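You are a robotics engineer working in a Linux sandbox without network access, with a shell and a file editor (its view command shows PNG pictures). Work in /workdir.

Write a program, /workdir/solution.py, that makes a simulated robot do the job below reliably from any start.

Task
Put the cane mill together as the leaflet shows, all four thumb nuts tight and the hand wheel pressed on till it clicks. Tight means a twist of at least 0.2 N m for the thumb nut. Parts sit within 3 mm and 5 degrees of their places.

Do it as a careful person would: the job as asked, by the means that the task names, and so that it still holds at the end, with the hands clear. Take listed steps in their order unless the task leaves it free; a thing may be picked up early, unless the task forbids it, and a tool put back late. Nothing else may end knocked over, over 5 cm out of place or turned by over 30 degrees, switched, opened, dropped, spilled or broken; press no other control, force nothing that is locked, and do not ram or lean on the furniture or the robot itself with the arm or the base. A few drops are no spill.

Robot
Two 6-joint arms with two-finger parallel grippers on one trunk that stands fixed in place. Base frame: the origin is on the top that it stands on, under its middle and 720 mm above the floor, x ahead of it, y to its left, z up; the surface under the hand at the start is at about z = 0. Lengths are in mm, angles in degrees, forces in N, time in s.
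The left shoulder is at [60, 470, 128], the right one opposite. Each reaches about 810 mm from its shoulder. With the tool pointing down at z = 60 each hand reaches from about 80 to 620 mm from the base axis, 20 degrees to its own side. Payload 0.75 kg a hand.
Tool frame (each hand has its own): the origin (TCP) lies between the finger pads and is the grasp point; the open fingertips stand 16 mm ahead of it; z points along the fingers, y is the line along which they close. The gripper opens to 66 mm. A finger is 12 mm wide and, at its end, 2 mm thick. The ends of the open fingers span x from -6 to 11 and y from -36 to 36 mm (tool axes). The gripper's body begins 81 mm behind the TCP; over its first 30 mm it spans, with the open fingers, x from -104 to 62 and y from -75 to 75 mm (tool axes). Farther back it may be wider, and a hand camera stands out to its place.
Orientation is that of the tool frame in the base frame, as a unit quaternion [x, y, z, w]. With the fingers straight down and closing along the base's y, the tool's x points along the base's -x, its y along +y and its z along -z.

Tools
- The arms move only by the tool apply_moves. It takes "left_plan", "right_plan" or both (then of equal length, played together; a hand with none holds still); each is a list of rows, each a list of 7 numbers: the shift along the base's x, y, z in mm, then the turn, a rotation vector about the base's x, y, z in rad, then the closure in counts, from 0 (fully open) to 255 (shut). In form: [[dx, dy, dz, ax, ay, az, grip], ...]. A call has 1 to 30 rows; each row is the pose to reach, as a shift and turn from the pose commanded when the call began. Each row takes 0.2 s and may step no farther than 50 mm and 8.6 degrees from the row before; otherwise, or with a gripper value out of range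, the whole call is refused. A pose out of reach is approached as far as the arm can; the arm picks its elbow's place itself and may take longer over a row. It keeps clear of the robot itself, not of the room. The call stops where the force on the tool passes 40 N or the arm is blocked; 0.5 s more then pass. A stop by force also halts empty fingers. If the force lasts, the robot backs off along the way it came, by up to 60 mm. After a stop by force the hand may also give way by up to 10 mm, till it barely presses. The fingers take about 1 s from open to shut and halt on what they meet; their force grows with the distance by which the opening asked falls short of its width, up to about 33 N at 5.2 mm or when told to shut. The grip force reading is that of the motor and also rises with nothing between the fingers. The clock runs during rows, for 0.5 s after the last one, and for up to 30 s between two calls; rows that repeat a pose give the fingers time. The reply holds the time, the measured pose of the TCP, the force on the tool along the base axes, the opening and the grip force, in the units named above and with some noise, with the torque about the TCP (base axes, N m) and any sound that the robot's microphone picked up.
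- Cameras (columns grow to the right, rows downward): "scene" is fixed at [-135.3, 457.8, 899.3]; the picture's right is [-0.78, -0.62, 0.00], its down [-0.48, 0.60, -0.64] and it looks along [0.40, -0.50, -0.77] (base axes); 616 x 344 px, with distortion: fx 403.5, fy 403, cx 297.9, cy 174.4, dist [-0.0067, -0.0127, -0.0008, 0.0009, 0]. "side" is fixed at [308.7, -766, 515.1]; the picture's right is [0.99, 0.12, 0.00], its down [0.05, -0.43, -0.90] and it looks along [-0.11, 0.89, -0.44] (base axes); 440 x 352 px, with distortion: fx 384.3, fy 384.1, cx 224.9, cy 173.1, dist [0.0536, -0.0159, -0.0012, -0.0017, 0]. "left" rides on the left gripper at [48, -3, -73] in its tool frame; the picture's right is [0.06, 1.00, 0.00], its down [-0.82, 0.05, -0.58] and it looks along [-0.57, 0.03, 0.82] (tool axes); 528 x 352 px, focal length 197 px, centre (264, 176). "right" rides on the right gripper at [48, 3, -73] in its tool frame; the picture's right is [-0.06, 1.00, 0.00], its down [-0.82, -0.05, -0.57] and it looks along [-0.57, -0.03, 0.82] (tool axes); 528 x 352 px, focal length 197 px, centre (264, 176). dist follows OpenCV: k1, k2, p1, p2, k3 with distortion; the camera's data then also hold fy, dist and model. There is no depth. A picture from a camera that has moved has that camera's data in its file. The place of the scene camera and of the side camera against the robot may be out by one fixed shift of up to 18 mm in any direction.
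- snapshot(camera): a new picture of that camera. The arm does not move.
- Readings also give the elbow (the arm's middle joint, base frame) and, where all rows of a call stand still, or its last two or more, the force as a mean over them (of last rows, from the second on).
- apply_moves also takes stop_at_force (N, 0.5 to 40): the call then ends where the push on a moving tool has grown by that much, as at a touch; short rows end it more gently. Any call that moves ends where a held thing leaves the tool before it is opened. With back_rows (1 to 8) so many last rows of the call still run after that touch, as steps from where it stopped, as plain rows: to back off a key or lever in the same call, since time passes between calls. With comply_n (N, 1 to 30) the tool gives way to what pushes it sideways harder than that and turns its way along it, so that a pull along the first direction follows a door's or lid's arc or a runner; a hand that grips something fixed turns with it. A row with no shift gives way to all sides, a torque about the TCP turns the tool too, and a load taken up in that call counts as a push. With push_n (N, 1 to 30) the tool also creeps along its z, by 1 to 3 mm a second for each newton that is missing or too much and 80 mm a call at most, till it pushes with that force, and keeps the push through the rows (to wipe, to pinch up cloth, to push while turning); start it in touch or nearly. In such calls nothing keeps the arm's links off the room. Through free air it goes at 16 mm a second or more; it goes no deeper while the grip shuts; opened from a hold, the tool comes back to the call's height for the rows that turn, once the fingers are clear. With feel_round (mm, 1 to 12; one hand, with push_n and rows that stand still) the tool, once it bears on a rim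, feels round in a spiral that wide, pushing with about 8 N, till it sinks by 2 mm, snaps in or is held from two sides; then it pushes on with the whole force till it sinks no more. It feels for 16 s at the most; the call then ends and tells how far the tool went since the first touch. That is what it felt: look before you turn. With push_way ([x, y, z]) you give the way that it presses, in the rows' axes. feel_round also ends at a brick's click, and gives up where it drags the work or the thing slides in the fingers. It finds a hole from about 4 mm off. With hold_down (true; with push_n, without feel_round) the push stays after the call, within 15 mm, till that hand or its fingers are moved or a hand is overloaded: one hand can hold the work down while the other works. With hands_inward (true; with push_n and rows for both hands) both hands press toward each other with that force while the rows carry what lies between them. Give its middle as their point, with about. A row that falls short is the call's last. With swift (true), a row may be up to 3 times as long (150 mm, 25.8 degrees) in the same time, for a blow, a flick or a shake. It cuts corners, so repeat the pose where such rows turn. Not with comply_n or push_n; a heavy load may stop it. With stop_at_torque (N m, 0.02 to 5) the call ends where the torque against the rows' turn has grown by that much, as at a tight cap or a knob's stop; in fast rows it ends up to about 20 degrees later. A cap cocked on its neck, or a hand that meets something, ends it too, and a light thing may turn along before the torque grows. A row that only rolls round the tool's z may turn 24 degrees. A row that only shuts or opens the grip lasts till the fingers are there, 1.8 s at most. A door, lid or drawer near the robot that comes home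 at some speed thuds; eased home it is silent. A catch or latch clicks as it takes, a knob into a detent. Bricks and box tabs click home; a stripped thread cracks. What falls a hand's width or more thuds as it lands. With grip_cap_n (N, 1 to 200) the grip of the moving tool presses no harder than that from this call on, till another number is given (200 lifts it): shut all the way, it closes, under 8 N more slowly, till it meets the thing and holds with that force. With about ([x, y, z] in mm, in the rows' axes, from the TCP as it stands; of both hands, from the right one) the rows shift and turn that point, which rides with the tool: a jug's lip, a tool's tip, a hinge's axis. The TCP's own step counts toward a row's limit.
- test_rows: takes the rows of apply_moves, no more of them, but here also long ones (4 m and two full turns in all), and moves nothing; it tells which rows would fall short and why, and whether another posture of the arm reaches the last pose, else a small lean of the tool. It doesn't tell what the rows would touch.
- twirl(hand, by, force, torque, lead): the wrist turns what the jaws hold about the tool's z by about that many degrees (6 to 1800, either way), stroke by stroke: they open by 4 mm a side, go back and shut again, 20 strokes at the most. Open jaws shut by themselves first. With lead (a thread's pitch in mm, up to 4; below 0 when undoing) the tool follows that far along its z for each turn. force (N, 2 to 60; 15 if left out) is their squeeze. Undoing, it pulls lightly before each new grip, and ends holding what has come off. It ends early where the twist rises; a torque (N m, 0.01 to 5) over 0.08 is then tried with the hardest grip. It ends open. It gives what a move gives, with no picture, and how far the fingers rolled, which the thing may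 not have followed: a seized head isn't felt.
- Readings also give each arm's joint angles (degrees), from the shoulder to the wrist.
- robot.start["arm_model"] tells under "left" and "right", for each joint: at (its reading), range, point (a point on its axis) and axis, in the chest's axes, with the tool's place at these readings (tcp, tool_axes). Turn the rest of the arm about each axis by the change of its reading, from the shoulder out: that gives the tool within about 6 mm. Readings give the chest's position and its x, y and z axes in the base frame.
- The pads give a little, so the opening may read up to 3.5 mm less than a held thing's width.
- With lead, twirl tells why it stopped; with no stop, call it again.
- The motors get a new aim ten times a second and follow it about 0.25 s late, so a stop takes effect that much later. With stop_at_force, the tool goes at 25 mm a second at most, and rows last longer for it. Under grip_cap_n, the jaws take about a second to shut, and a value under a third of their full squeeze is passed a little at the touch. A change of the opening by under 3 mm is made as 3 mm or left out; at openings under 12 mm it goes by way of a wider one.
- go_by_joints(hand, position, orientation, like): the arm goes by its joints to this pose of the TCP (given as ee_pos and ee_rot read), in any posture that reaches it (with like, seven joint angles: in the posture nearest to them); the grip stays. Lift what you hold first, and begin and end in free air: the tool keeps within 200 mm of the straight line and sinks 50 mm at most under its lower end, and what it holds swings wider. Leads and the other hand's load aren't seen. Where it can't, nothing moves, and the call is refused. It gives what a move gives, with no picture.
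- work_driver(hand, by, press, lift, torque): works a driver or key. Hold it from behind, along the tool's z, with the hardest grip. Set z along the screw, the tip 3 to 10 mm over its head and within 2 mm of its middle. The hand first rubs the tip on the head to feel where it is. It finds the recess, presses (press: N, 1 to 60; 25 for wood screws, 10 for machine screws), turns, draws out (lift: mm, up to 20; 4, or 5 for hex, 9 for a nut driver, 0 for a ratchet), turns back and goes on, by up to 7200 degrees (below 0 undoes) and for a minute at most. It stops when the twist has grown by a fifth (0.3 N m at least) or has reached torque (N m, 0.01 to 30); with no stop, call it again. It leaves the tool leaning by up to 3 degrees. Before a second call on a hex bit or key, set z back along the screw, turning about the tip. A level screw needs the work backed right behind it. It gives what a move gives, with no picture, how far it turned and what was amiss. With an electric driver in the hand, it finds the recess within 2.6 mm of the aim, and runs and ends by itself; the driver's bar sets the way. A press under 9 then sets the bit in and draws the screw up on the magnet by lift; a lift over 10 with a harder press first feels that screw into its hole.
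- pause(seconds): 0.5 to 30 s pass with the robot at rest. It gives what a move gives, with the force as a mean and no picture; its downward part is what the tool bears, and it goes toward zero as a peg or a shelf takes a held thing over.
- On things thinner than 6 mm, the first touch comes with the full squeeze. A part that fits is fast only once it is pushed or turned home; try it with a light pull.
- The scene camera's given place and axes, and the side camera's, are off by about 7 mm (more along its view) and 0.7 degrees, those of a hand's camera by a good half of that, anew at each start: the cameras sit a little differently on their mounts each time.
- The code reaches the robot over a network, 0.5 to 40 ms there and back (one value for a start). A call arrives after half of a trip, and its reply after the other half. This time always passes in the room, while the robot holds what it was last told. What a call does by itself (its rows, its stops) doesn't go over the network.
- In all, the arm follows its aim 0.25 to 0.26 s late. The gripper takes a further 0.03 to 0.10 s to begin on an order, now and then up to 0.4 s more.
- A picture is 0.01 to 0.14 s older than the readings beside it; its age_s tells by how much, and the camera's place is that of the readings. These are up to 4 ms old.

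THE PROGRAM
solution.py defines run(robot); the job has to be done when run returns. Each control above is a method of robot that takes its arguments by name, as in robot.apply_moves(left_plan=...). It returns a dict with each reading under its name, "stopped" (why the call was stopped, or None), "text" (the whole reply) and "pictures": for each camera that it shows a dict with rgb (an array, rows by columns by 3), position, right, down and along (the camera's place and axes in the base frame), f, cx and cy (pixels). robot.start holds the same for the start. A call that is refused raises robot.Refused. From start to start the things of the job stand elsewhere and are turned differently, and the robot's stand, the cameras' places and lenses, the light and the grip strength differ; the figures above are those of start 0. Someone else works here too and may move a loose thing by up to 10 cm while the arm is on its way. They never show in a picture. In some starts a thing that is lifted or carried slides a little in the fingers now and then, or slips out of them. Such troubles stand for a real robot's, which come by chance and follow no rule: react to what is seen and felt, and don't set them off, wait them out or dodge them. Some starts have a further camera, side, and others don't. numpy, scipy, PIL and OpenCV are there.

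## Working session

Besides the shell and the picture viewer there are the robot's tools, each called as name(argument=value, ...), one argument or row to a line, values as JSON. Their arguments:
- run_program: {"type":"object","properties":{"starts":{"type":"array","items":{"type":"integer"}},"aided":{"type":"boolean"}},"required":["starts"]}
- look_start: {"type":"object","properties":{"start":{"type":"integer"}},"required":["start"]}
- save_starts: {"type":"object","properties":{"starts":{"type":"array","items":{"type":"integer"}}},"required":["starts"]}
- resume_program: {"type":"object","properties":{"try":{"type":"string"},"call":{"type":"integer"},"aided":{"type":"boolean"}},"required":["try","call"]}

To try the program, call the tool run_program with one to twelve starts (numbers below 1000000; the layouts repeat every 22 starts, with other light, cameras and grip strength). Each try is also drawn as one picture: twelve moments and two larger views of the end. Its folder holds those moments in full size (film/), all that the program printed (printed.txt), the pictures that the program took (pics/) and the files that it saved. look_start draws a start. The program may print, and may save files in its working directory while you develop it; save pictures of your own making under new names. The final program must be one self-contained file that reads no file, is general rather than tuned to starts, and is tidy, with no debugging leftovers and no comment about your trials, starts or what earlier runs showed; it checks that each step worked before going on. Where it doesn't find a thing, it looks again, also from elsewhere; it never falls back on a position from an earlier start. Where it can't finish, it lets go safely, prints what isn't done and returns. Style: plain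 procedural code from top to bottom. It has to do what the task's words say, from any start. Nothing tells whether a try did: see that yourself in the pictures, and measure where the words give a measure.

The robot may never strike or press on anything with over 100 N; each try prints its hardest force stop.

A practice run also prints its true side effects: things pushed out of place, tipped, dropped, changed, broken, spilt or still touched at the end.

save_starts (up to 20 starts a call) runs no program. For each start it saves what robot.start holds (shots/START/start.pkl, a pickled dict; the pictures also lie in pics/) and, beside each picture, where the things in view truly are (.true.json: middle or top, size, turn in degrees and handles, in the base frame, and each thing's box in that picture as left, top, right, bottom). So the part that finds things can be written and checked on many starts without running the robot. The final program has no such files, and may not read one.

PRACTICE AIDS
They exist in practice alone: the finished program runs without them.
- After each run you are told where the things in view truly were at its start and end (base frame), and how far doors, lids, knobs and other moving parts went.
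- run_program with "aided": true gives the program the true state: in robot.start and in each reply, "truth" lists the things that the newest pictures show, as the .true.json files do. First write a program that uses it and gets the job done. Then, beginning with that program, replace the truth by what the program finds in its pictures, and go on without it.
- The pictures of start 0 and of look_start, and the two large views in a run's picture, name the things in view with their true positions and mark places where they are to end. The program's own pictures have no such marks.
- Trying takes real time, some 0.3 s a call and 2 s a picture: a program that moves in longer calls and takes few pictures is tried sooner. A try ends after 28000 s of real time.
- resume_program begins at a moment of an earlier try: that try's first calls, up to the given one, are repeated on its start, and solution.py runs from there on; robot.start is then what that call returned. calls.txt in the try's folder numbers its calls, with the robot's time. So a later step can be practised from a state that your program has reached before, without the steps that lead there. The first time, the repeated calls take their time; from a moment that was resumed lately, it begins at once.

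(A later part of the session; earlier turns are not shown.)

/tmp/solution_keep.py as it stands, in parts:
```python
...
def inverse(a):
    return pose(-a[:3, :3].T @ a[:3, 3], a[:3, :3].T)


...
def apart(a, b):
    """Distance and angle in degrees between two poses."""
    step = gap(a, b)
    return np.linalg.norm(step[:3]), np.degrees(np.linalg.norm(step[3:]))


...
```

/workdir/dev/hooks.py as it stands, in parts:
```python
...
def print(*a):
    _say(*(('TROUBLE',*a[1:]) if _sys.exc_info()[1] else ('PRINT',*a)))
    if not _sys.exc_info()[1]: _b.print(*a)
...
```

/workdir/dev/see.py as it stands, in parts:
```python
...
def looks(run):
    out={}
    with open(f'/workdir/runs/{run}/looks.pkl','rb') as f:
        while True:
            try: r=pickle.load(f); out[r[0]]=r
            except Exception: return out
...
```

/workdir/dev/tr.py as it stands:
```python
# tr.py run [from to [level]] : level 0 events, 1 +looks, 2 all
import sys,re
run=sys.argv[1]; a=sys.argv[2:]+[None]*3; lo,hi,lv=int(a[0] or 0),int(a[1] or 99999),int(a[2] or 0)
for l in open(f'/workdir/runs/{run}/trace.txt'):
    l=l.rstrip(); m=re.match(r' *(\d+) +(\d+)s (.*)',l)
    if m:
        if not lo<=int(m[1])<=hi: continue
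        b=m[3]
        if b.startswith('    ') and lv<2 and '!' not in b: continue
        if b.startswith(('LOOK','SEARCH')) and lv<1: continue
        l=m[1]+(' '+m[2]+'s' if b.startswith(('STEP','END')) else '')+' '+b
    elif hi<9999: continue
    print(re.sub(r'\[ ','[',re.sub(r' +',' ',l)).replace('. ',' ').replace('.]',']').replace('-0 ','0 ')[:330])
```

run_program(
  starts=[36,38,41,24,25,26,27,28,29,31],
)

```text
start 36: the program ran to its end; ended at 1525 s after 1141 calls; force stops 0; side effects: none; picture: runs/042_start36/film.png
truly, at the start (base frame, mm): cane mill frame middle [272.0, 26.0, 93.0], turned -87.0 degrees; short roller middle [105.0, 245.0, 35.0], turned 3.0 degrees; long roller middle [179.0, 247.0, 35.0], turned 3.0 degrees; juice pan middle [293.0, 187.0, 24.0], turned -87.0 degrees; nylon block middle [291.0, 317.0, 33.0], turned -87.0 degrees; brass saddle middle [310.0, -124.0, 24.0], turned -87.0 degrees; nylon block middle [294.0, 263.0, 33.0], turned -87.0 degrees; brass saddle middle [175.0, -131.0, 24.0], turned -87.0 degrees; mill cover middle [318.0, -227.0, 23.0], turned -87.0 degrees; thumb nut middle [125.0, 108.0, 20.0], turned -87.0 degrees; thumb nut middle [128.0, 49.0, 20.0], turned -87.0 degrees; thumb nut middle [131.0, -11.0, 20.0], turned -87.0 degrees; thumb nut middle [134.0, -71.0, 20.0], turned -87.0 degrees; hand wheel middle [175.0, -236.0, 41.0], turned -87.0 degrees; cane mill leaflet middle [499.0, 39.0, 333.0], turned -90.0 degrees; cane mill board middle [227.0, 24.0, 12.0], turned -87.0 degrees
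truly, at the end (base frame, mm): cane mill frame middle [272.0, 26.0, 93.0], turned -87.0 degrees; short roller middle [271.0, 32.0, 86.0], turned 3.0 degrees; long roller middle [272.0, 17.0, 128.0], turned 3.0 degrees; juice pan middle [272.0, 26.0, 44.0], turned -87.0 degrees; nylon block middle [269.0, 67.0, 108.0], turned -87.0 degrees; brass saddle middle [269.0, 67.0, 141.0], turned -87.0 degrees; nylon block middle [273.0, -13.0, 108.0], turned -87.0 degrees; brass saddle middle [273.0, -13.0, 141.0], turned 93.0 degrees; mill cover middle [270.0, 25.0, 164.0], turned -87.0 degrees; thumb nut middle [243.0, 65.0, 165.0], turned 173.0 degrees; thumb nut middle [296.0, 68.0, 165.0], turned 12.0 degrees; thumb nut middle [247.0, -15.0, 165.0], turned 131.0 degrees; thumb nut middle [301.0, -12.0, 165.0], turned 129.0 degrees; hand wheel middle [277.0, -63.0, 127.0], turned 3.0 degrees; cane mill board middle [227.0, 24.0, 12.0], turned -87.0 degrees
Not done: juice pan

start 38: the program ran to its end; ended at 439 s after 245 calls; force stops 0; side effects: none; picture: runs/042_start38/film.png
truly, at the start (base frame, mm): cane mill frame middle [252.0, 26.0, 93.0], turned -92.0 degrees; short roller middle [103.0, 257.0, 35.0], turned -2.0 degrees; long roller middle [177.0, 254.0, 35.0], turned -2.0 degrees; juice pan middle [286.0, 186.0, 24.0], turned -92.0 degrees; nylon block middle [294.0, 315.0, 33.0], turned -92.0 degrees; brass saddle middle [277.0, -126.0, 24.0], turned -92.0 degrees; nylon block middle [293.0, 260.0, 33.0], turned -92.0 degrees; brass saddle middle [143.0, -123.0, 24.0], turned -92.0 degrees; mill cover middle [278.0, -229.0, 23.0], turned -92.0 degrees; thumb nut middle [112.0, 120.0, 20.0], turned -92.0 degrees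; thumb nut middle [110.0, 60.0, 20.0], turned -92.0 degrees; thumb nut middle [109.0, 0.0, 20.0], turned -92.0 degrees; thumb nut middle [107.0, -60.0, 20.0], turned -92.0 degrees; hand wheel middle [135.0, -227.0, 41.0], turned -92.0 degrees; cane mill leaflet middle [493.0, 6.0, 333.0], turned -92.0 degrees; cane mill board middle [207.0, 28.0, 12.0], turned -92.0 degrees
truly, at the end (base frame, mm): cane mill frame middle [252.0, 26.0, 93.0], turned -92.0 degrees; short roller middle [-16.0, 145.0, 19.0], turned 12.0 degrees; long roller middle [177.0, 243.0, 35.0], turned -3.0 degrees; juice pan middle [251.0, 27.0, 44.0], turned -91.0 degrees; nylon block middle [294.0, 315.0, 33.0], turned -92.0 degrees; brass saddle middle [277.0, -126.0, 24.0], turned -92.0 degrees; nylon block middle [293.0, 260.0, 33.0], turned -92.0 degrees; brass saddle middle [143.0, -123.0, 24.0], turned -92.0 degrees; mill cover middle [278.0, -229.0, 23.0], turned -92.0 degrees; thumb nut middle [-46.0, 147.0, 8.0], turned -72.0 degrees; thumb nut middle [109.0, 58.0, 20.0], turned -89.0 degrees; thumb nut middle [109.0, 0.0, 20.0], turned -92.0 degrees; thumb nut middle [107.0, -60.0, 20.0], turned -92.0 degrees; hand wheel middle [135.0, -227.0, 41.0], turned -92.0 degrees; cane mill board middle [207.0, 28.0, 12.0], turned -92.0 degrees
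Not done: short roller, right block, left block, long roller, left saddle, right saddle, cover, thumb nut 1, thumb nut 2, thumb nut 3, thumb nut 4, hand wheel

start 41: the program ran to its end; ended at 1394 s after 1069 calls; force stops 0; side effects: none; picture: runs/042_start41/film.png
truly, at the start (base frame, mm): cane mill frame middle [255.0, -12.0, 93.0], turned -93.0 degrees; short roller middle [111.0, 222.0, 35.0], turned -3.0 degrees; long roller middle [185.0, 217.0, 35.0], turned -3.0 degrees; juice pan middle [292.0, 146.0, 24.0], turned -93.0 degrees; nylon block middle [303.0, 276.0, 33.0], turned -93.0 degrees; brass saddle middle [277.0, -165.0, 24.0], turned -93.0 degrees; nylon block middle [301.0, 221.0, 33.0], turned -93.0 degrees; brass saddle middle [142.0, -159.0, 24.0], turned -93.0 degrees; mill cover middle [275.0, -268.0, 23.0], turned -93.0 degrees; thumb nut middle [117.0, 85.0, 20.0], turned -93.0 degrees; thumb nut middle [114.0, 25.0, 20.0], turned -93.0 degrees; thumb nut middle [111.0, -35.0, 20.0], turned -93.0 degrees; thumb nut middle [108.0, -95.0, 20.0], turned -93.0 degrees; hand wheel middle [132.0, -263.0, 41.0], turned -93.0 degrees; cane mill leaflet middle [511.0, 28.0, 333.0], turned -90.0 degrees; cane mill board middle [210.0, -10.0, 12.0], turned -93.0 degrees
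truly, at the end (base frame, mm): cane mill frame middle [254.0, -12.0, 93.0], turned -93.0 degrees; short roller middle [255.0, -6.0, 86.0], turned -3.0 degrees; long roller middle [254.0, -20.0, 128.0], turned -3.0 degrees; juice pan middle [256.0, -10.0, 44.0], turned -93.0 degrees; nylon block middle [256.0, 28.0, 108.0], turned -93.0 degrees; brass saddle middle [257.0, 28.0, 141.0], turned 87.0 degrees; nylon block middle [252.0, -53.0, 108.0], turned 87.0 degrees; brass saddle middle [252.0, -52.0, 141.0], turned -93.0 degrees; mill cover middle [254.0, -13.0, 164.0], turned 87.0 degrees; thumb nut middle [229.0, 29.0, 165.0], turned -60.0 degrees; thumb nut middle [283.0, 27.0, 165.0], turned -48.0 degrees; thumb nut middle [225.0, -50.0, 165.0], turned -146.0 degrees; thumb nut middle [279.0, -53.0, 165.0], turned -134.0 degrees; hand wheel middle [251.0, -100.0, 128.0], turned -3.0 degrees; cane mill board middle [209.0, -10.0, 12.0], turned -93.0 degrees
The mill is put together.

start 24: the program ran to its end; ended at 1458 s after 1092 calls; force stops 0; side effects: none; picture: runs/042_start24/film.png
truly, at the start (base frame, mm): cane mill frame middle [265.0, 26.0, 93.0], turned -93.0 degrees; short roller middle [121.0, 260.0, 35.0], turned -3.0 degrees; long roller middle [195.0, 256.0, 35.0], turned -3.0 degrees; juice pan middle [302.0, 185.0, 24.0], turned -93.0 degrees; nylon block middle [313.0, 314.0, 33.0], turned -93.0 degrees; brass saddle middle [287.0, -127.0, 24.0], turned -93.0 degrees; nylon block middle [311.0, 259.0, 33.0], turned -93.0 degrees; brass saddle middle [152.0, -121.0, 24.0], turned -93.0 degrees; mill cover middle [285.0, -230.0, 23.0], turned -93.0 degrees; thumb nut middle [127.0, 123.0, 20.0], turned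 -93.0 degrees; thumb nut middle [124.0, 63.0, 20.0], turned -93.0 degrees; thumb nut middle [121.0, 3.0, 20.0], turned -93.0 degrees; thumb nut middle [118.0, -57.0, 20.0], turned -93.0 degrees; hand wheel middle [142.0, -225.0, 41.0], turned -93.0 degrees; cane mill leaflet middle [510.0, 26.0, 333.0], turned -90.0 degrees; cane mill board middle [220.0, 28.0, 12.0], turned -93.0 degrees
truly, at the end (base frame, mm): cane mill frame middle [264.0, 27.0, 93.0], turned -93.0 degrees; short roller middle [265.0, 32.0, 86.0], turned -3.0 degrees; long roller middle [264.0, 16.0, 128.0], turned -3.0 degrees; juice pan middle [266.0, 28.0, 44.0], turned -93.0 degrees; nylon block middle [266.0, 67.0, 108.0], turned -93.0 degrees; brass saddle middle [266.0, 67.0, 141.0], turned -93.0 degrees; nylon block middle [262.0, -13.0, 108.0], turned -93.0 degrees; brass saddle middle [262.0, -14.0, 141.0], turned 87.0 degrees; mill cover middle [263.0, 26.0, 164.0], turned -93.0 degrees; thumb nut middle [239.0, 68.0, 165.0], turned 148.0 degrees; thumb nut middle [293.0, 65.0, 165.0], turned 113.0 degrees; thumb nut middle [235.0, -12.0, 165.0], turned -28.0 degrees; thumb nut middle [289.0, -15.0, 165.0], turned -149.0 degrees; hand wheel middle [261.0, -65.0, 128.0], turned -3.0 degrees; cane mill board middle [220.0, 29.0, 12.0], turned -93.0 degrees
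The mill is put together.

start 25: the program ran to its end; ended at 1472 s after 1086 calls; force stops 0; side effects: none; picture: runs/042_start25/film.png
truly, at the start (base frame, mm): cane mill frame middle [260.0, 9.0, 93.0], turned -86.0 degrees; short roller middle [91.0, 225.0, 35.0], turned 4.0 degrees; long roller middle [165.0, 228.0, 35.0], turned 4.0 degrees; juice pan middle [279.0, 170.0, 24.0], turned -86.0 degrees; nylon block middle [275.0, 300.0, 33.0], turned -86.0 degrees; brass saddle middle [300.0, -141.0, 24.0], turned -86.0 degrees; nylon block middle [279.0, 246.0, 33.0], turned -86.0 degrees; brass saddle middle [165.0, -150.0, 24.0], turned -86.0 degrees; mill cover middle [310.0, -244.0, 23.0], turned -86.0 degrees; thumb nut middle [112.0, 89.0, 20.0], turned -86.0 degrees; thumb nut middle [116.0, 29.0, 20.0], turned -86.0 degrees; thumb nut middle [120.0, -31.0, 20.0], turned -86.0 degrees; thumb nut middle [124.0, -91.0, 20.0], turned -86.0 degrees; hand wheel middle [167.0, -255.0, 41.0], turned -86.0 degrees; cane mill leaflet middle [511.0, 37.0, 333.0], turned -90.0 degrees; cane mill board middle [215.0, 6.0, 12.0], turned -86.0 degrees
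truly, at the end (base frame, mm): cane mill frame middle [259.0, 11.0, 93.0], turned -87.0 degrees; short roller middle [259.0, 17.0, 86.0], turned 3.0 degrees; long roller middle [260.0, 3.0, 128.0], turned 3.0 degrees; juice pan middle [258.0, 12.0, 44.0], turned -87.0 degrees; nylon block middle [258.0, 52.0, 108.0], turned 93.0 degrees; brass saddle middle [257.0, 50.0, 141.0], turned -87.0 degrees; nylon block middle [262.0, -28.0, 108.0], turned -87.0 degrees; brass saddle middle [261.0, -30.0, 141.0], turned 93.0 degrees; mill cover middle [260.0, 11.0, 164.0], turned -87.0 degrees; thumb nut middle [230.0, 50.0, 165.0], turned -120.0 degrees; thumb nut middle [284.0, 52.0, 165.0], turned -50.0 degrees; thumb nut middle [234.0, -30.0, 165.0], turned -149.0 degrees; thumb nut middle [288.0, -28.0, 165.0], turned -162.0 degrees; hand wheel middle [263.0, -78.0, 127.0], turned -177.0 degrees; cane mill board middle [215.0, 6.0, 12.0], turned -86.0 degrees
The mill is put together.

start 26: the program ran to its end; ended at 1023 s after 870 calls; force stops 0; side effects: none; picture: runs/042_start26/film.png
truly, at the start (base frame, mm): cane mill frame middle [259.0, -30.0, 93.0], turned -89.0 degrees; short roller middle [100.0, 194.0, 35.0], turned 1.0 degrees; long roller middle [174.0, 194.0, 35.0], turned 1.0 degrees; juice pan middle [285.0, 130.0, 24.0], turned -89.0 degrees; nylon block middle [288.0, 261.0, 33.0], turned -89.0 degrees; brass saddle middle [292.0, -181.0, 24.0], turned -89.0 degrees; nylon block middle [289.0, 206.0, 33.0], turned -89.0 degrees; brass saddle middle [157.0, -184.0, 24.0], turned -89.0 degrees; mill cover middle [297.0, -284.0, 23.0], turned -89.0 degrees; thumb nut middle [115.0, 57.0, 20.0], turned -89.0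 degrees; thumb nut middle [116.0, -3.0, 20.0], turned -89.0 degrees; thumb nut middle [118.0, -63.0, 20.0], turned -89.0 degrees; thumb nut middle [119.0, -123.0, 20.0], turned -89.0 degrees; hand wheel middle [154.0, -289.0, 41.0], turned -89.0 degrees; cane mill leaflet middle [496.0, 18.0, 333.0], turned -90.0 degrees; cane mill board middle [214.0, -31.0, 12.0], turned -89.0 degrees
truly, at the end (base frame, mm): cane mill frame middle [259.0, -30.0, 93.0], turned -89.0 degrees; short roller middle [259.0, -25.0, 86.0], turned 1.0 degrees; long roller middle [259.0, -38.0, 128.0], turned 1.0 degrees; juice pan middle [258.0, -30.0, 44.0], turned -89.0 degrees; nylon block middle [258.0, 10.0, 108.0], turned -89.0 degrees; brass saddle middle [258.0, 10.0, 141.0], turned 91.0 degrees; nylon block middle [259.0, -71.0, 108.0], turned -89.0 degrees; brass saddle middle [259.0, -71.0, 141.0], turned -89.0 degrees; mill cover middle [260.0, -29.0, 164.0], turned -89.0 degrees; thumb nut middle [115.0, 57.0, 20.0], turned -89.0 degrees; thumb nut middle [285.0, 10.0, 165.0], turned 109.0 degrees; thumb nut middle [233.0, -71.0, 165.0], turned -112.0 degrees; thumb nut middle [116.0, -120.0, 20.0], turned -86.0 degrees; hand wheel middle [154.0, -289.0, 41.0], turned -89.0 degrees; cane mill board middle [214.0, -31.0, 12.0], turned -89.0 degrees
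Not done: thumb nut 3, thumb nut 4, thumb nut 1, thumb nut 2, hand wheel

start 27: the program ran to its end; ended at 1432 s after 1019 calls; force stops 0; side effects: none; picture: runs/042_start27/film.png
truly, at the start (base frame, mm): cane mill frame middle [255.0, 32.0, 93.0], turned -89.0 degrees; short roller middle [98.0, 257.0, 35.0], turned 1.0 degrees; long roller middle [172.0, 256.0, 35.0], turned 1.0 degrees; juice pan middle [283.0, 192.0, 24.0], turned -89.0 degrees; nylon block middle [286.0, 322.0, 33.0], turned -89.0 degrees; brass saddle middle [287.0, -120.0, 24.0], turned -89.0 degrees; nylon block middle [287.0, 267.0, 33.0], turned -89.0 degrees; brass saddle middle [152.0, -121.0, 24.0], turned -89.0 degrees; mill cover middle [292.0, -223.0, 23.0], turned -89.0 degrees; thumb nut middle [112.0, 120.0, 20.0], turned -89.0 degrees; thumb nut middle [113.0, 60.0, 20.0], turned -89.0 degrees; thumb nut middle [114.0, 0.0, 20.0], turned -89.0 degrees; thumb nut middle [115.0, -60.0, 20.0], turned -89.0 degrees; hand wheel middle [149.0, -226.0, 41.0], turned -89.0 degrees; cane mill leaflet middle [500.0, 12.0, 333.0], turned -88.0 degrees; cane mill board middle [210.0, 31.0, 12.0], turned -89.0 degrees
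truly, at the end (base frame, mm): cane mill frame middle [255.0, 32.0, 93.0], turned -89.0 degrees; short roller middle [255.0, 37.0, 86.0], turned 1.0 degrees; long roller middle [254.0, 24.0, 128.0], turned 1.0 degrees; juice pan middle [255.0, 33.0, 44.0], turned -89.0 degrees; nylon block middle [254.0, 72.0, 108.0], turned -89.0 degrees; brass saddle middle [254.0, 72.0, 141.0], turned -90.0 degrees; nylon block middle [255.0, -7.0, 108.0], turned 91.0 degrees; brass saddle middle [255.0, -8.0, 141.0], turned 91.0 degrees; mill cover middle [254.0, 31.0, 164.0], turned -90.0 degrees; thumb nut middle [228.0, 72.0, 165.0], turned 151.0 degrees; thumb nut middle [282.0, 72.0, 165.0], turned 49.0 degrees; thumb nut middle [228.0, -8.0, 165.0], turned 174.0 degrees; thumb nut middle [282.0, -8.0, 165.0], turned -132.0 degrees; hand wheel middle [45.0, -95.0, 37.0], turned -54.0 degrees; cane mill board middle [210.0, 31.0, 12.0], turned -89.0 degrees
Not done: hand wheel

start 28: the program ran to its end; ended at 1419 s after 1038 calls; force stops 0; side effects: none; picture: runs/042_start28/film.png
truly, at the start (base frame, mm): cane mill frame middle [259.0, 11.0, 93.0], turned -89.0 degrees; short roller middle [101.0, 236.0, 35.0], turned 1.0 degrees; long roller middle [175.0, 236.0, 35.0], turned 1.0 degrees; juice pan middle [286.0, 172.0, 24.0], turned -89.0 degrees; nylon block middle [289.0, 302.0, 33.0], turned -89.0 degrees; brass saddle middle [291.0, -140.0, 24.0], turned -89.0 degrees; nylon block middle [290.0, 247.0, 33.0], turned -89.0 degrees; brass saddle middle [156.0, -142.0, 24.0], turned -89.0 degrees; mill cover middle [295.0, -243.0, 23.0], turned -89.0 degrees; thumb nut middle [115.0, 99.0, 20.0], turned -89.0 degrees; thumb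 nut middle [116.0, 39.0, 20.0], turned -89.0 degrees; thumb nut middle [117.0, -21.0, 20.0], turned -89.0 degrees; thumb nut middle [118.0, -81.0, 20.0], turned -89.0 degrees; hand wheel middle [152.0, -247.0, 41.0], turned -89.0 degrees; cane mill leaflet middle [501.0, 20.0, 333.0], turned -93.0 degrees; cane mill board middle [214.0, 11.0, 12.0], turned -89.0 degrees
truly, at the end (base frame, mm): cane mill frame middle [258.0, 12.0, 93.0], turned -89.0 degrees; short roller middle [258.0, 17.0, 86.0], turned 1.0 degrees; long roller middle [259.0, 4.0, 128.0], turned 0.0 degrees; juice pan middle [258.0, 13.0, 44.0], turned -89.0 degrees; nylon block middle [258.0, 52.0, 108.0], turned -89.0 degrees; brass saddle middle [258.0, 51.0, 141.0], turned -89.0 degrees; nylon block middle [259.0, -28.0, 108.0], turned -89.0 degrees; brass saddle middle [260.0, -29.0, 141.0], turned 90.0 degrees; mill cover middle [259.0, 10.0, 164.0], turned -89.0 degrees; thumb nut middle [231.0, 51.0, 165.0], turned -47.0 degrees; thumb nut middle [285.0, 52.0, 165.0], turned 26.0 degrees; thumb nut middle [232.0, -29.0, 165.0], turned -125.0 degrees; thumb nut middle [286.0, -28.0, 165.0], turned -129.0 degrees; hand wheel middle [258.0, -77.0, 127.0], turned -180.0 degrees; cane mill board middle [213.0, 11.0, 12.0], turned -89.0 degrees
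The mill is put together.

start 29: the program ran to its end; ended at 1403 s after 1056 calls; force stops 0; side effects: none; picture: runs/042_start29/film.png
truly, at the start (base frame, mm): cane mill frame middle [267.0, -31.0, 93.0], turned -90.0 degrees; short roller middle [111.0, 195.0, 35.0], turned 0.0 degrees; long roller middle [185.0, 194.0, 35.0], turned 0.0 degrees; juice pan middle [296.0, 129.0, 24.0], turned -90.0 degrees; nylon block middle [300.0, 259.0, 33.0], turned -90.0 degrees; brass saddle middle [298.0, -183.0, 24.0], turned -90.0 degrees; nylon block middle [301.0, 204.0, 33.0], turned -90.0 degrees; brass saddle middle [163.0, -184.0, 24.0], turned -90.0 degrees; mill cover middle [301.0, -286.0, 23.0], turned -90.0 degrees; thumb nut middle [124.0, 58.0, 20.0], turned -90.0 degrees; thumb nut middle [125.0, -2.0, 20.0], turned -90.0 degrees; thumb nut middle [125.0, -62.0, 20.0], turned -90.0 degrees; thumb nut middle [125.0, -122.0, 20.0], turned -90.0 degrees; hand wheel middle [158.0, -289.0, 41.0], turned -90.0 degrees; cane mill leaflet middle [499.0, 24.0, 333.0], turned -87.0 degrees; cane mill board middle [222.0, -32.0, 12.0], turned -90.0 degrees
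truly, at the end (base frame, mm): cane mill frame middle [265.0, -29.0, 93.0], turned -91.0 degrees; short roller middle [265.0, -24.0, 86.0], turned -1.0 degrees; long roller middle [264.0, -38.0, 128.0], turned -1.0 degrees; juice pan middle [265.0, -28.0, 44.0], turned -92.0 degrees; nylon block middle [265.0, 11.0, 108.0], turned -91.0 degrees; brass saddle middle [265.0, 11.0, 141.0], turned -92.0 degrees; nylon block middle [263.0, -70.0, 108.0], turned 89.0 degrees; brass saddle middle [263.0, -70.0, 141.0], turned 89.0 degrees; mill cover middle [264.0, -29.0, 164.0], turned 89.0 degrees; thumb nut middle [239.0, 11.0, 165.0], turned -63.0 degrees; thumb nut middle [293.0, 10.0, 165.0], turned 123.0 degrees; thumb nut middle [237.0, -69.0, 165.0], turned -95.0 degrees; thumb nut middle [291.0, -70.0, 165.0], turned 25.0 degrees; hand wheel middle [264.0, -118.0, 128.0], turned -1.0 degrees; cane mill board middle [222.0, -32.0, 12.0], turned -90.0 degrees
The mill is put together.

start 31: the program ran to its end; ended at 1430 s after 1076 calls; force stops 0; side effects: none; picture: runs/042_start31/film.png
truly, at the start (base frame, mm): cane mill frame middle [262.0, -13.0, 93.0], turned -86.0 degrees; short roller middle [93.0, 203.0, 35.0], turned 4.0 degrees; long roller middle [167.0, 206.0, 35.0], turned 4.0 degrees; juice pan middle [282.0, 148.0, 24.0], turned -86.0 degrees; nylon block middle [278.0, 278.0, 33.0], turned -86.0 degrees; brass saddle middle [302.0, -163.0, 24.0], turned -86.0 degrees; nylon block middle [282.0, 224.0, 33.0], turned -86.0 degrees; brass saddle middle [168.0, -172.0, 24.0], turned -86.0 degrees; mill cover middle [312.0, -266.0, 23.0], turned -86.0 degrees; thumb nut middle [115.0, 67.0, 20.0], turned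 -86.0 degrees; thumb nut middle [119.0, 7.0, 20.0], turned -86.0 degrees; thumb nut middle [123.0, -53.0, 20.0], turned -86.0 degrees; thumb nut middle [127.0, -113.0, 20.0], turned -86.0 degrees; hand wheel middle [170.0, -277.0, 41.0], turned -86.0 degrees; cane mill leaflet middle [492.0, 31.0, 333.0], turned -91.0 degrees; cane mill board middle [217.0, -16.0, 12.0], turned -86.0 degrees
truly, at the end (base frame, mm): cane mill frame middle [262.0, -13.0, 93.0], turned -86.0 degrees; short roller middle [262.0, -6.0, 86.0], turned 4.0 degrees; long roller middle [262.0, -21.0, 128.0], turned 3.0 degrees; juice pan middle [262.0, -13.0, 44.0], turned -87.0 degrees; nylon block middle [259.0, 27.0, 108.0], turned -86.0 degrees; brass saddle middle [260.0, 26.0, 141.0], turned 94.0 degrees; nylon block middle [264.0, -54.0, 108.0], turned -86.0 degrees; brass saddle middle [264.0, -54.0, 141.0], turned -87.0 degrees; mill cover middle [262.0, -13.0, 164.0], turned 93.0 degrees; thumb nut middle [233.0, 25.0, 165.0], turned -58.0 degrees; thumb nut middle [286.0, 29.0, 165.0], turned -118.0 degrees; thumb nut middle [238.0, -55.0, 165.0], turned -80.0 degrees; thumb nut middle [292.0, -51.0, 165.0], turned 87.0 degrees; hand wheel middle [268.0, -102.0, 127.0], turned 3.0 degrees; cane mill board middle [217.0, -16.0, 12.0], turned -86.0 degrees; cane mill leaflet middle [492.0, 31.0, 333.0], turned -91.0 degrees
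The mill is put together.
```

```bash
cd /workdir/dev; python3 rep.py 042 | cut -c1-620
```

```text
042_start24 1092 calls 1445s twist |18 37|21 31|31|33|35|32|24|40 wheel [ -0.7 -63.8 116.5]
    999 the wheel slipped out of the fingers; 1010 FIND_AGAIN 15.0s wheel [ 135.1 -225.5 12. ] [-112.1 -257.9 -0.4] ax[-0.1 -0. 57.3]; 1051 wheel: snap; 1092 PRINT The mill is put together.
042_start25 1086 calls 1487s twist |31|30|23|26|21 27|32|33|43 wheel [ 0.2 -60.5 117.1]
    377 there is no room for the fingers round the nut; 1047 wheel: snap; 1086 PRINT The mill is put together.
042_start26 870 calls 1153s twist |19 39|20 38 wheel 
    648 the nut doesn't go on; 672; 699; 730; 760; 789; 819; 849; 870 PRINT Not done: thumb nut 3, thumb nut 4, thumb nut 1, thumb nut 2, hand wheel
042_start27 1019 calls 1465s twist |38|35|45|31|23|15 35|42|44 wheel 
    991 the wheel slipped out of the fingers; 1003 FIND_AGAIN 11.1s wheel [ 46.6 -93. 0. ] [-208.7 -124. -12. ] ax[-0. 0. 57.3]; 1003 no hand can take the wheel; 1005; 1007; 1009; 1011; 1013; 1015; 1019 PRINT Not done: hand wheel
042_start28 1038 calls 1451s twist |18 40|31|27|38|46|32|37|41 wheel [ 0.1 -59.1 116.4]
    998 wheel: snap; 1038 PRINT The mill is put together.
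042_start29 1056 calls 1466s twist |38|32|28|35|39|31|28|31 wheel [ -0.4 -60.1 117. ]
    1016 wheel: snap; 1056 PRINT The mill is put together.
042_start31 1076 calls 1435s twist |20 31|29|35|37|34|32|37|26 wheel [ 0.2 -62.6 117. ]
    353 the nut slipped out of the fingers; 365 FIND_AGAIN 6.9s nut [119. 5.1 12. ] [-142.2 29.3 0.3] ax[ 0. 0. 57.3]; 1036 wheel: snap; 1076 PRINT The mill is put together.
042_start36 1141 calls 1548s twist |41|32|33|34|26|30|32|13 39 wheel [ -0.2 -60.3 117.4]
    307 the saddle doesn't sit right; 1100 wheel: snap; 1141 PRINT Not done: juice pan
042_start38 245 calls 551s twist  wheel 
    81 the short roller slipped out of the fingers; 176 the short roller is nowhere to be seen; 188 the fingers missed the short roller; 198; 208; 220; 231; 242; 245 PRINT Not done: short roller, right block, left block, long roller, left saddle, right saddle, cover, thumb nut 1, thumb nut 2, thumb nut 3, thumb nut
042_start41 1069 calls 1396s twist |35|30|38|31|17 41|21 34|36|30 wheel [ -1. -60.4 116.6]
    1030 wheel: snap; 1069 PRINT The mill is put together.
```

```bash
cd /workdir/dev; python3 tr.py 042_start24 996 999 2 | cut -c1-210; echo; python3 tr.py 042_start27 985 991 2 | cut -c1-210; echo;  python3 tr.py 042_start31 351 353 2 | cut -c1-210; echo; python3 tr.py 042_start38 76 82 2 | cut -c1-210; echo; python3 tr.py 038_start16 123 125 2 | cut -c1-210
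```

```text
996 r 1 [0.1 -5.2 -14.4] F [0 1 3] w 48.4 [139 -223.7 41.4]
997 r 1 [-0.1 -1.9 2.7] F [1 6 -1] w 48.4 [138.1 -227 40.6]
998 r 1 [-0.7 1.3 -0.5] F [-1 -2 1] w 27.1 [138.1 -227.2 40.6]
999 r 5 [0.5 1.7 53.8] F [-1 0 -2] w 0.0 wh[-109.9 -256.2 45.1] ax[-0.1 0.2 57.3] ! row 5 (right hand): the held thing left the tool
999 TROUBLE the wheel slipped out of the fingers

985 LOOK r bo+80 wh+76
986 r 2 [-0.8 0.1 -13.4] F [1 0 3] w 48.0 [149.5 -227.5 48.3]
987 r 1 [-0.8 0.1 -8.3] F [1 0 3] w 48.0 [149.3 -227.4 40 ]
988 r 1 [1.3 0.8 2 ] F [0 2 0] w 27.2 [149.1 -227.7 39.2]
989 r 5 [3 0.6 53.7] F [0 0 -6] w 27.2 wh[-110 -258.4 47.1] ax[0.2 0.5 57.3]
990 LOOK r wh+70* wh[-110.9 -259.3 47.3] ax[0.2 0.7 57.3]
990 PICK_UP 9.9s None wheel right cost 2.8 grip 0.0 skew 0,0 z[-0.7 57.3 0 ] goal [254.6 -26.2 129 ] slip [0.9 0 -1.8 0 -0.1 -0.2]
991 r 30 [-18.7 115 112.5] F [-1 -1 -2] w 0.0 wh[-190 -150.9 163.4] ax[39.8 -37.8 16.4] ! row 25 (right hand): the held thing left the tool
991 TROUBLE the wheel slipped out of the fingers

351 r 1 [3.1 -6.1 -6.9] F [0 2 2] w 46.1 [119.5 6 32.8]
352 r 1 [-0.8 3.8 7.2] F [-3 -8 0] w 25.7 [119.2 5.2 33 ]
353 r 5 [2.2 4.3 60.3] F [-1 -3 0] w 0.0 nu[-142.2 33.6 45.8] ax[0.1 -0.5 57.3] ! row 5 (right hand): the held thing left the tool
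353 TROUBLE the nut slipped out of the fingers

76 l 2 [-0.3 4 -19.1] F [0 0 3] w 57.6 [106.2 254.6 56.5]
77 l 1 [-0.9 0.6 -8.6] F [1 -1 3] w 57.6 [105.3 254.8 47.9]
78 l 1 [0 -2.2 2.2] F [1 -1 -1] w 37.2 [104.8 254.1 47.8]
79 l 5 [1.9 -1.6 52.8] F [1 1 -10] w 37.2 sh[-155.8 227.3 70 ] ax[0.3 57.3 1.5]
80 LOOK l bo+77 nu+77 nu+83 nu+82 sh+68* lo+67 sh[-156.1 227.2 70.3] ax[0.5 57.3 1.3]
80 PICK_UP 14.3s None short roller left cost 4.6 grip 0.1 skew 0,0 z[-9 -4.7 -56.4] goal [251.5 25.4 87.3] slip [0.2 0 -0.4 0 0.1 0 ]
81 l 19 [151.4 -231.7 129.8] F [1 -1 0] w 0.0 sh[-64.6 75.2 209.2] ax[1.2 57.3 0 ] ! row 11 (left hand): the held thing left the tool
81 TROUBLE the short roller slipped out of the fingers
82 go_by l 1 [0 0 0] F [1 -1 2] w 0.0 [190.6 103.7 230 ]

123 l 1 [-0.2 0.3 -8.4] F [0 0 3] w 36.1 [291.1 260.4 52.9]
124 l 1 [0.8 -2.2 2.9] F [-1 0 0] w 15.2 [290.3 261.4 52.1]
125 l 5 [1.8 -1.6 54.5] F [-1 0 -1] w 0.0 bl[36.7 234.6 49 ] t[0.1 -0.1] y-0.1 ! row 5 (left hand): the held thing left the tool
125 TROUBLE the block slipped out of the fingers
```

```bash
cd /workdir/dev; python3 tr.py 042_start26 610 672 2 | cut -c1-180 | grep -v "^6[3-4][0-9] r 1\|^6[56][0-9] r 1" 
```

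```text
610 r 30 [-87.1 -56.4 -36.6] F [4 7 2] w 45.6 [147.1 -126 179.7]
611 r 20 [-25.3 -4.3 -103.1] F [0 0 3] w 45.6 [120 -130.4 82.6]
612 LOOK r fr+79 bo+83 nu+81
613 r 3 [3.7 4.2 -28.4] F [-1 2 3] w 45.6 [121.8 -126.6 54.2]
614 LOOK r fr+79 bo+82 nu+78
615 r 2 [1.1 0.4 -14.1] F [0 1 3] w 45.6 [121.9 -126.7 39.3]
616 r 1 [-3 0.6 -8.3] F [0 1 3] w 45.6 [122.9 -126.6 31.9]
617 r 1 [2.2 1.8 3.9] F [2 5 2] w 24.2 [122.5 -125.8 31.7]
618 r 5 [-0.8 3.3 55.7] F [1 0 -4] w 24.2 nu[-144.2 -90.9 47.7] ax[0.5 0.7 57.3]
619 LOOK r bo+79 nu+64* nu[-143.8 -91 49.1] ax[-1.9 1.3 57.2]
619 PICK_UP 10.7s None nut right cost 3.8 grip 0.5 skew 0,0 z[9 -12.7 -55.1] goal [285.5 -69.3 166.9] slip [0.1 0.1 -1.1 -0.1 -2.5 0.3]
620 r 30 [147.1 27.8 179.4] F [-5 -10 -7] w 24.2 nu[10.6 -66.2 233.3] ax[0.4 -2.2 57.3]
621 r 4 [16.8 34.8 -58.6] F [-2 -4 0] w 24.2 nu[29.6 -32.1 178 ] ax[0 -2.4 57.2]
622 LOOK r fr+77 bo+81 co+73 nu+68* lo+46 nu[27.7 -29.2 179.1] ax[9.1 -15.8 54.3]
623 r 5 [-6.3 -3.8 -11.8] F [-4 -13 -4] w 24.2 nu[25.8 -38.7 165 ] ax[0.6 0.5 57.3]
624 r 1 [4 -4.7 14.8] F [-1 -4 -5] w 24.2 nu[27.7 -38.6 170.3] ax[-0.4 0.2 57.3]
625 LOOK r bo+78 co+74 nu+66* nu[27.6 -38.3 169.2] ax[0.3 0.7 57.3]
626 r 1 [-2.8 -1.6 -5.5] F [5 14 2] w 24.2 push_n=5 nu[28.6 -39.1 164.2] ax[-0.2 0 57.3]
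627 r 1 [-5.8 1.3 -3 ] F [6 14 4] w 24.2 push_n=5 nu[27.5 -40.1 163.3] ax[-0.3 -0.6 57.3]
628 r 1 [0.9 3.6 -10.2] F [-1 -10 2] w 24.2 push_n=5 nu[26.9 -40.4 163.1] ax[-0.2 -0.3 57.3]
629 r 1 [1.4 -0.2 -0.9] F [0 -3 8] w 24.2 push_n=5 nu[26.9 -40.5 163 ] ax[-0.2 -0.2 57.3]
647 r 2 [-12.6 16.1 -10.6] F [-2 -13 3] w 24.2 push_n=5 nu[41.2 -49.6 147.1] ax[0.3 1.5 57.3]
648 LOOK r bo+74 wh+77 co+62 nu+66* nu[41.9 -49.9 147.9] ax[-0.2 2 57.3]
648 TROUBLE the nut doesn't go on
649 go_by r 1 [0 0 0] F [3 8 10] w 24.2 nu[42.1 -49.5 147.8] ax[-0.4 2 57.3]
650 r 3 [-17.8 9.3 38.9] F [-2 -4 -5] w 24.2 nu[25 -39.6 169.2] ax[0.9 1.3 57.3]
651 LOOK r bo+79 co+73 nu+65* nu[24.6 -39.1 168.9] ax[1 1 57.3]
654 LOOK r bo+79 wh+77 co+73 nu+65* nu[26.4 -41.7 168.8] ax[0.1 0.6 57.3]
670 r 1 [-5.5 4 -1.1] F [-4 -10 11] w 24.2 push_n=5 nu[26.3 -37.5 162.7] ax[0.1 0.2 57.3]
671 r 1 [3.4 -10.5 6 ] F [4 18 9] w 24.2 push_n=5 nu[25 -37 154.5] ax[0.7 -1 57.3]
672 LOOK r fr+75 bo+77 wh+78 co+72 nu+68* nu[25.1 -36.9 154.8] ax[0.7 -0.7 57.3]
672 TROUBLE the nut doesn't go on
```

```bash
cd /workdir/dev; python3 tr.py 042_start26 629 646 2 | cut -c1-110 | awk '{print $1,$4,$5,$6,$7,$8,$9,$10,$14,$15,$16,$17}' | head -18; python3 tr.py 042_start26 672 850 1 | grep LOOK | cut -c1-120 | head -12; python3 see.py 042_start26 619,622,625,648,654,672 3 1.3; python3 - <<'EOF'
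import cv2; im=cv2.imread('/tmp/m.png'); print(im.shape)
EOF
cat see.py
```

```text
629 [1.4 -0.2 -0.9] F [0 -3 8] nu[26.9 -40.5 163 ]
630 [2.8 -1 -1.2] F [-3 -7 8] nu[27 -40.3 162.9] ax[0
631 [1.3 1.9 -1.5] F [-4 -8 11] nu[27.1 -40.1 162.8] ax[0
632 [-6.2 -1.4 6.4] F [4 8 11] nu[27 -39.5 163 ]
633 [5.1 -3 -10.1] F [-3 -4 11] nu[26.7 -39 162.8] ax[-0.1
634 [-3.7 5.7 -1.4] F [-4 -9 12] nu[26.4 -39.2 162.8] ax[-0.2
635 [2.9 -8.1 6.3] F [4 14 12] nu[26.1 -39 162.8] ax[-0.1
636 [3.9 2.9 -8.2] F [-4 -8 10] nu[25.8 -39.1 162.7] ax[0.3
637 [-5.4 -1 6.5] F [4 12 13] nu[25.7 -39.1 162.7] ax[0.1
638 [6.3 -5 -1 ] F [1 5 push_n=5 nu[25.5 -39.3 162.7]
639 [3.9 3.9 -8.3] F [-6 -8 12] nu[25 -40.1 162.8] ax[0
640 [-0.2 -4.3 6.3] F [0 11 14] nu[25.2 -40 162.8] ax[-0.1
641 [4.8 2.7 -8.2] F [-9 -8 11] nu[25.3 -39.7 162.7] ax[0.5
642 [-3 4.6 -1.4] F [-8 -6 12] nu[26.5 -38 162.5] ax[-0.1
643 [2.8 -10.3 6.7] F [0 14 12] nu[26.6 -38 162.5] ax[-0.3
644 [4.1 1.9 -8.3] F [-7 -3 10] nu[26.6 -38.3 162.6] ax[-0.2
645 [-5.3 -2.7 6.4] F [2 18 13] nu[26.4 -38.9 162.8] ax[-0.2
646 [4.6 -4 -0.9] F [0 3 2] nu[36.5 -50.1 160.8] ax[0.3
672 LOOK r fr+75 bo+77 wh+78 co+72 nu+68* nu[25.1 -36.9 154.8] ax[0.7 -0.7 57.3]
678 LOOK r bo+79 co+69 nu+65* nu[27.1 -39 179.4] ax[0.2 -0.4 57.3]
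680 LOOK r bo+79 co+70 nu+65* nu[28.4 -39.6 171.2] ax[-0.5 -0.5 57.3]
699 LOOK r fr+78 bo+78 wh+77 co+72 nu+82 nu+70* nu[25.2 -36.7 154.6] ax[0.1 0.7 57.3]
705 LOOK r bo+78 co+67 nu+83 nu+65* nu[26.8 -39.5 178.6] ax[0.4 -0.7 57.3]
707 LOOK r bo+79 wh+77 co+68 nu+83 nu+65* nu[26.9 -41.1 169 ] ax[0.2 -0.3 57.3]
730 LOOK r bo+78 wh+77 co+73 nu+83 nu+65* nu[26.4 -39.4 162.7] ax[-0.6 0 57.3]
735 LOOK r bo+80 co+70 nu+83 nu+63* nu[27.8 -39.7 175.5] ax[0.5 -0.2 57.3]
737 LOOK r bo+79 co+72 nu+84 nu+66* nu[27.8 -39 171 ] ax[0.3 -0.4 57.3]
760 LOOK r bo+75 wh+76 co+71 nu+82 nu+65* nu[26.7 -40.1 162.8] ax[0 0.8 57.3]
765 LOOK r bo+79 co+73 nu+84 nu+63* nu[26.7 -40.1 169.9] ax[0.5 1.1 57.3]
766 LOOK r bo+79 co+71 nu+83 nu+64* nu[26.6 -40.1 169.9] ax[0.7 0.9 57.3]
(916, 2058, 3)
# see.py run call,call,... [cols] [scale] [crop] : overlay of what was believed after these looks
from lib import *
def looks(run):
    out={}
    with open(f'/workdir/runs/{run}/looks.pkl','rb') as f:
        while True:
            try: r=pickle.load(f); out[r[0]]=r
            except Exception: return out
def pic(run,n,h):
    fs=sorted(glob.glob(f'/workdir/runs/{run}/pics/*_{h}.png'),key=lambda f:abs(int(os.path.basename(f).split('_')[0])-n-1))
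    return cv2.imread(fs[0])[:,:,::-1].copy()
def view_of(run,rec):
    n,h,at,f,c,things,tool,opening=rec[:8]; rgb=cv2.imdecode(rec[8],1)
    lab=cv2.cvtColor(cv2.GaussianBlur(rgb.astype("f4"),(0,0),0.6)/255,cv2.COLOR_RGB2Lab); w=lab*np.float32([1,1.3,1.3])
    v=SimpleNamespace(at=at,focal=f,centre=c,size=np.array(rgb.shape[1::-1]),rgb=rgb,lab=lab,colours=colour_maps(lab),dx=cv2.Scharr(w,-1,1,0,scale=1/32),dy=cv2.Scharr(w,-1,0,1,scale=1/32))
    v.edge_maps=edge_maps(v); v.fingers=silhouette(v,[p for _,p in finger_solids(opening,-1)+finger_solids(opening,1)],tool)
    return v
if __name__=='__main__':
    run=sys.argv[1]; L=looks(run); ims=[]; a=sys.argv[3:]+[None]*4; sc=float(a[1] or 1.5)
    for n in sys.argv[2].split(','):
        plain=n.endswith('p'); n=int(n.rstrip('p')); n=min(L,key=lambda k:abs(k-n)); v=view_of(run,L[n])
        im=draw(v,[] if plain else [(SHAPES[k],T) for k,T,_ in L[n][5]],sc)
        if a[2]: x0,y0,x1,y1=[int(float(t)*sc) for t in a[2].split(',')]; im=im[y0:y1,x0:x1].copy()
        cv2.putText(im,str(n),(4,16),0,0.6,(0,255,255),2); ims.append(im)
    if os.path.exists('/tmp/m.png'): os.remove('/tmp/m.png')
    mont(ims,int(a[0] or 2))
```

View /tmp/m.png

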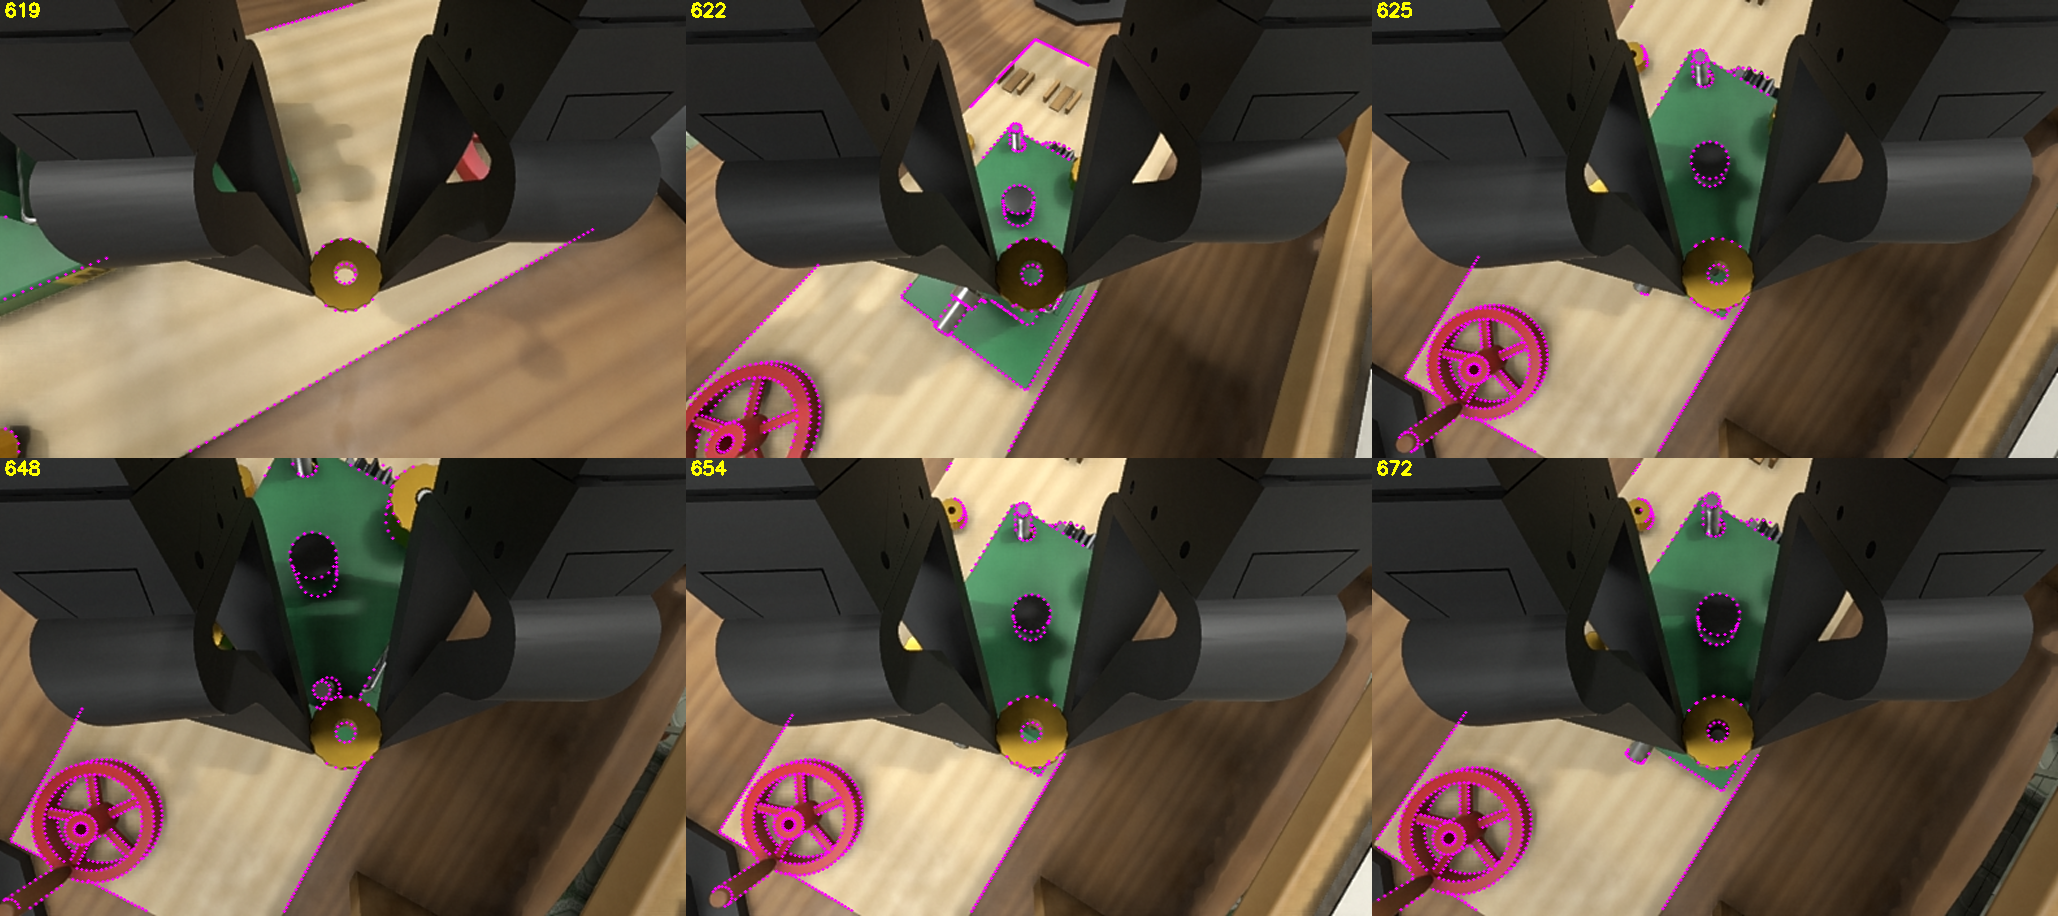

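```bash
cd /workdir/dev; python3 see.py 042_start26 619p,619,622p,622,625p,625 6 4 225,170,305,250
```

```text
(no output)
```

View /tmp/m.png

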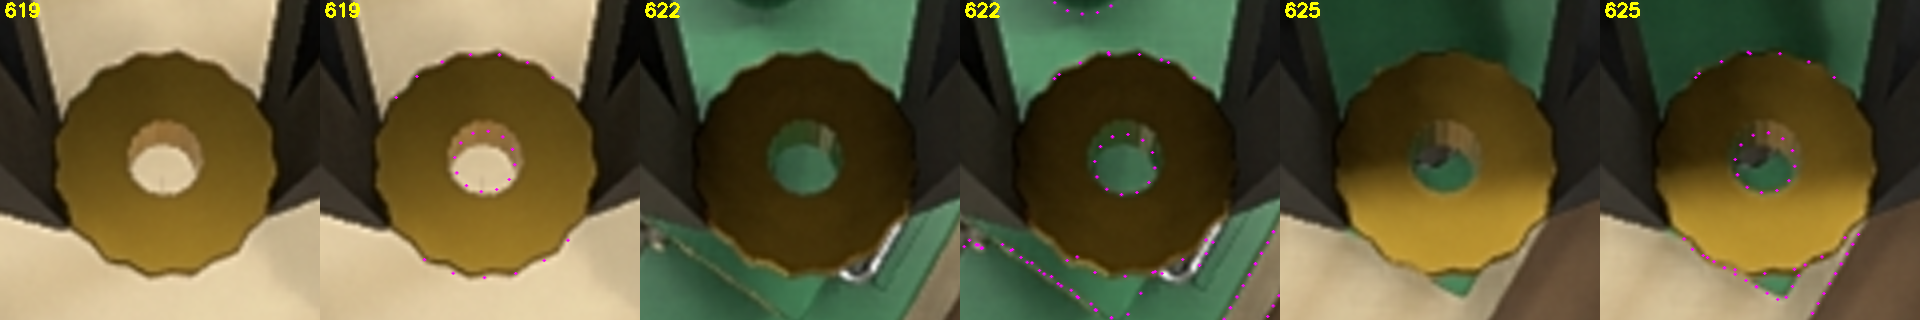

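```bash
cd /workdir/dev; python3 - <<'EOF'
from see import *
for run,kind in (('042_start36','pan'),):
    L=looks(run); last=None
    for n,r in L.items():
        F=[T for k,T,_ in r[5] if k=='frame']
        for k,T,s in r[5]:
            if k==kind and n>60:
                R=inverse(F[0])@T
                if last is None or apart(R,last)[0]>0.6: print(n,s,R[:3,3].round(1),np.degrees(R[:2,2]).round(1)); last=R
EOF
python3 tr.py 042_start36 296 325 1 | cut -c1-170 | head -16; python3 tr.py 042_start25 366 385 1 | cut -c1-170
```

```text
64 None [ 1.3  0.4 19.7] [ 0.2 -0.1]
72 True [ 0.4 -1.  21.7] [0.  1.4]
86 True [ 0.4 -0.6 22.4] [0.3 1.3]
120 True [ 0.4 -0.2 23.2] [0.5 0.9]
297 LOOK r fr+74 bo+80 wh+69 co+79 sa+79* sa+80 lo+43 bl+71 sa[0.5 -39.7 155.1] t[-0.7 0.4] y-0.4
301 LOOK r fr+75 bo+81 wh+64 co+78 sa+78* sa+80 bl+73 sa[-0.9 -40.9 126.6] t[1.2 0.2] y0.1
307 LOOK r fr+76 bo+83 co+80 sa+82 sa+80 nu+65 lo-32 bl+67
307 LET_GO 3.8s saddle True [-0.4 -39.6 122.5] t[-0.4 0.6] y-0.2 frame [272.9 28.1 12 ]
307 TROUBLE the saddle doesn't sit right
312 LOOK r fr+76 bo+83 co+79 sa+79 sa+80 nu+85 nu+79 nu+75 lo-29 bl+71
317 LOOK r fr+75 bo+82 wh+80 co+79 sa+76 sa+81 nu+84 nu+84 lo-34 bl+70
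367 LOOK r fr+77 bo+82 co+72 nu+74 nu+75 lo+72
367 LET_GO 3.2s cover True [0.2 -0.4 142.1] t[0.2 -0.1] y0.1 frame [255.3 11.8 11.7]
367 717s STEP fit thumb nut 1
373 LOOK l bo+84 nu+80 nu+79 nu+81 nu+78
377 LOOK l bo+84 nu+76 nu+70
377 TROUBLE there is no room for the fingers round the nut
```

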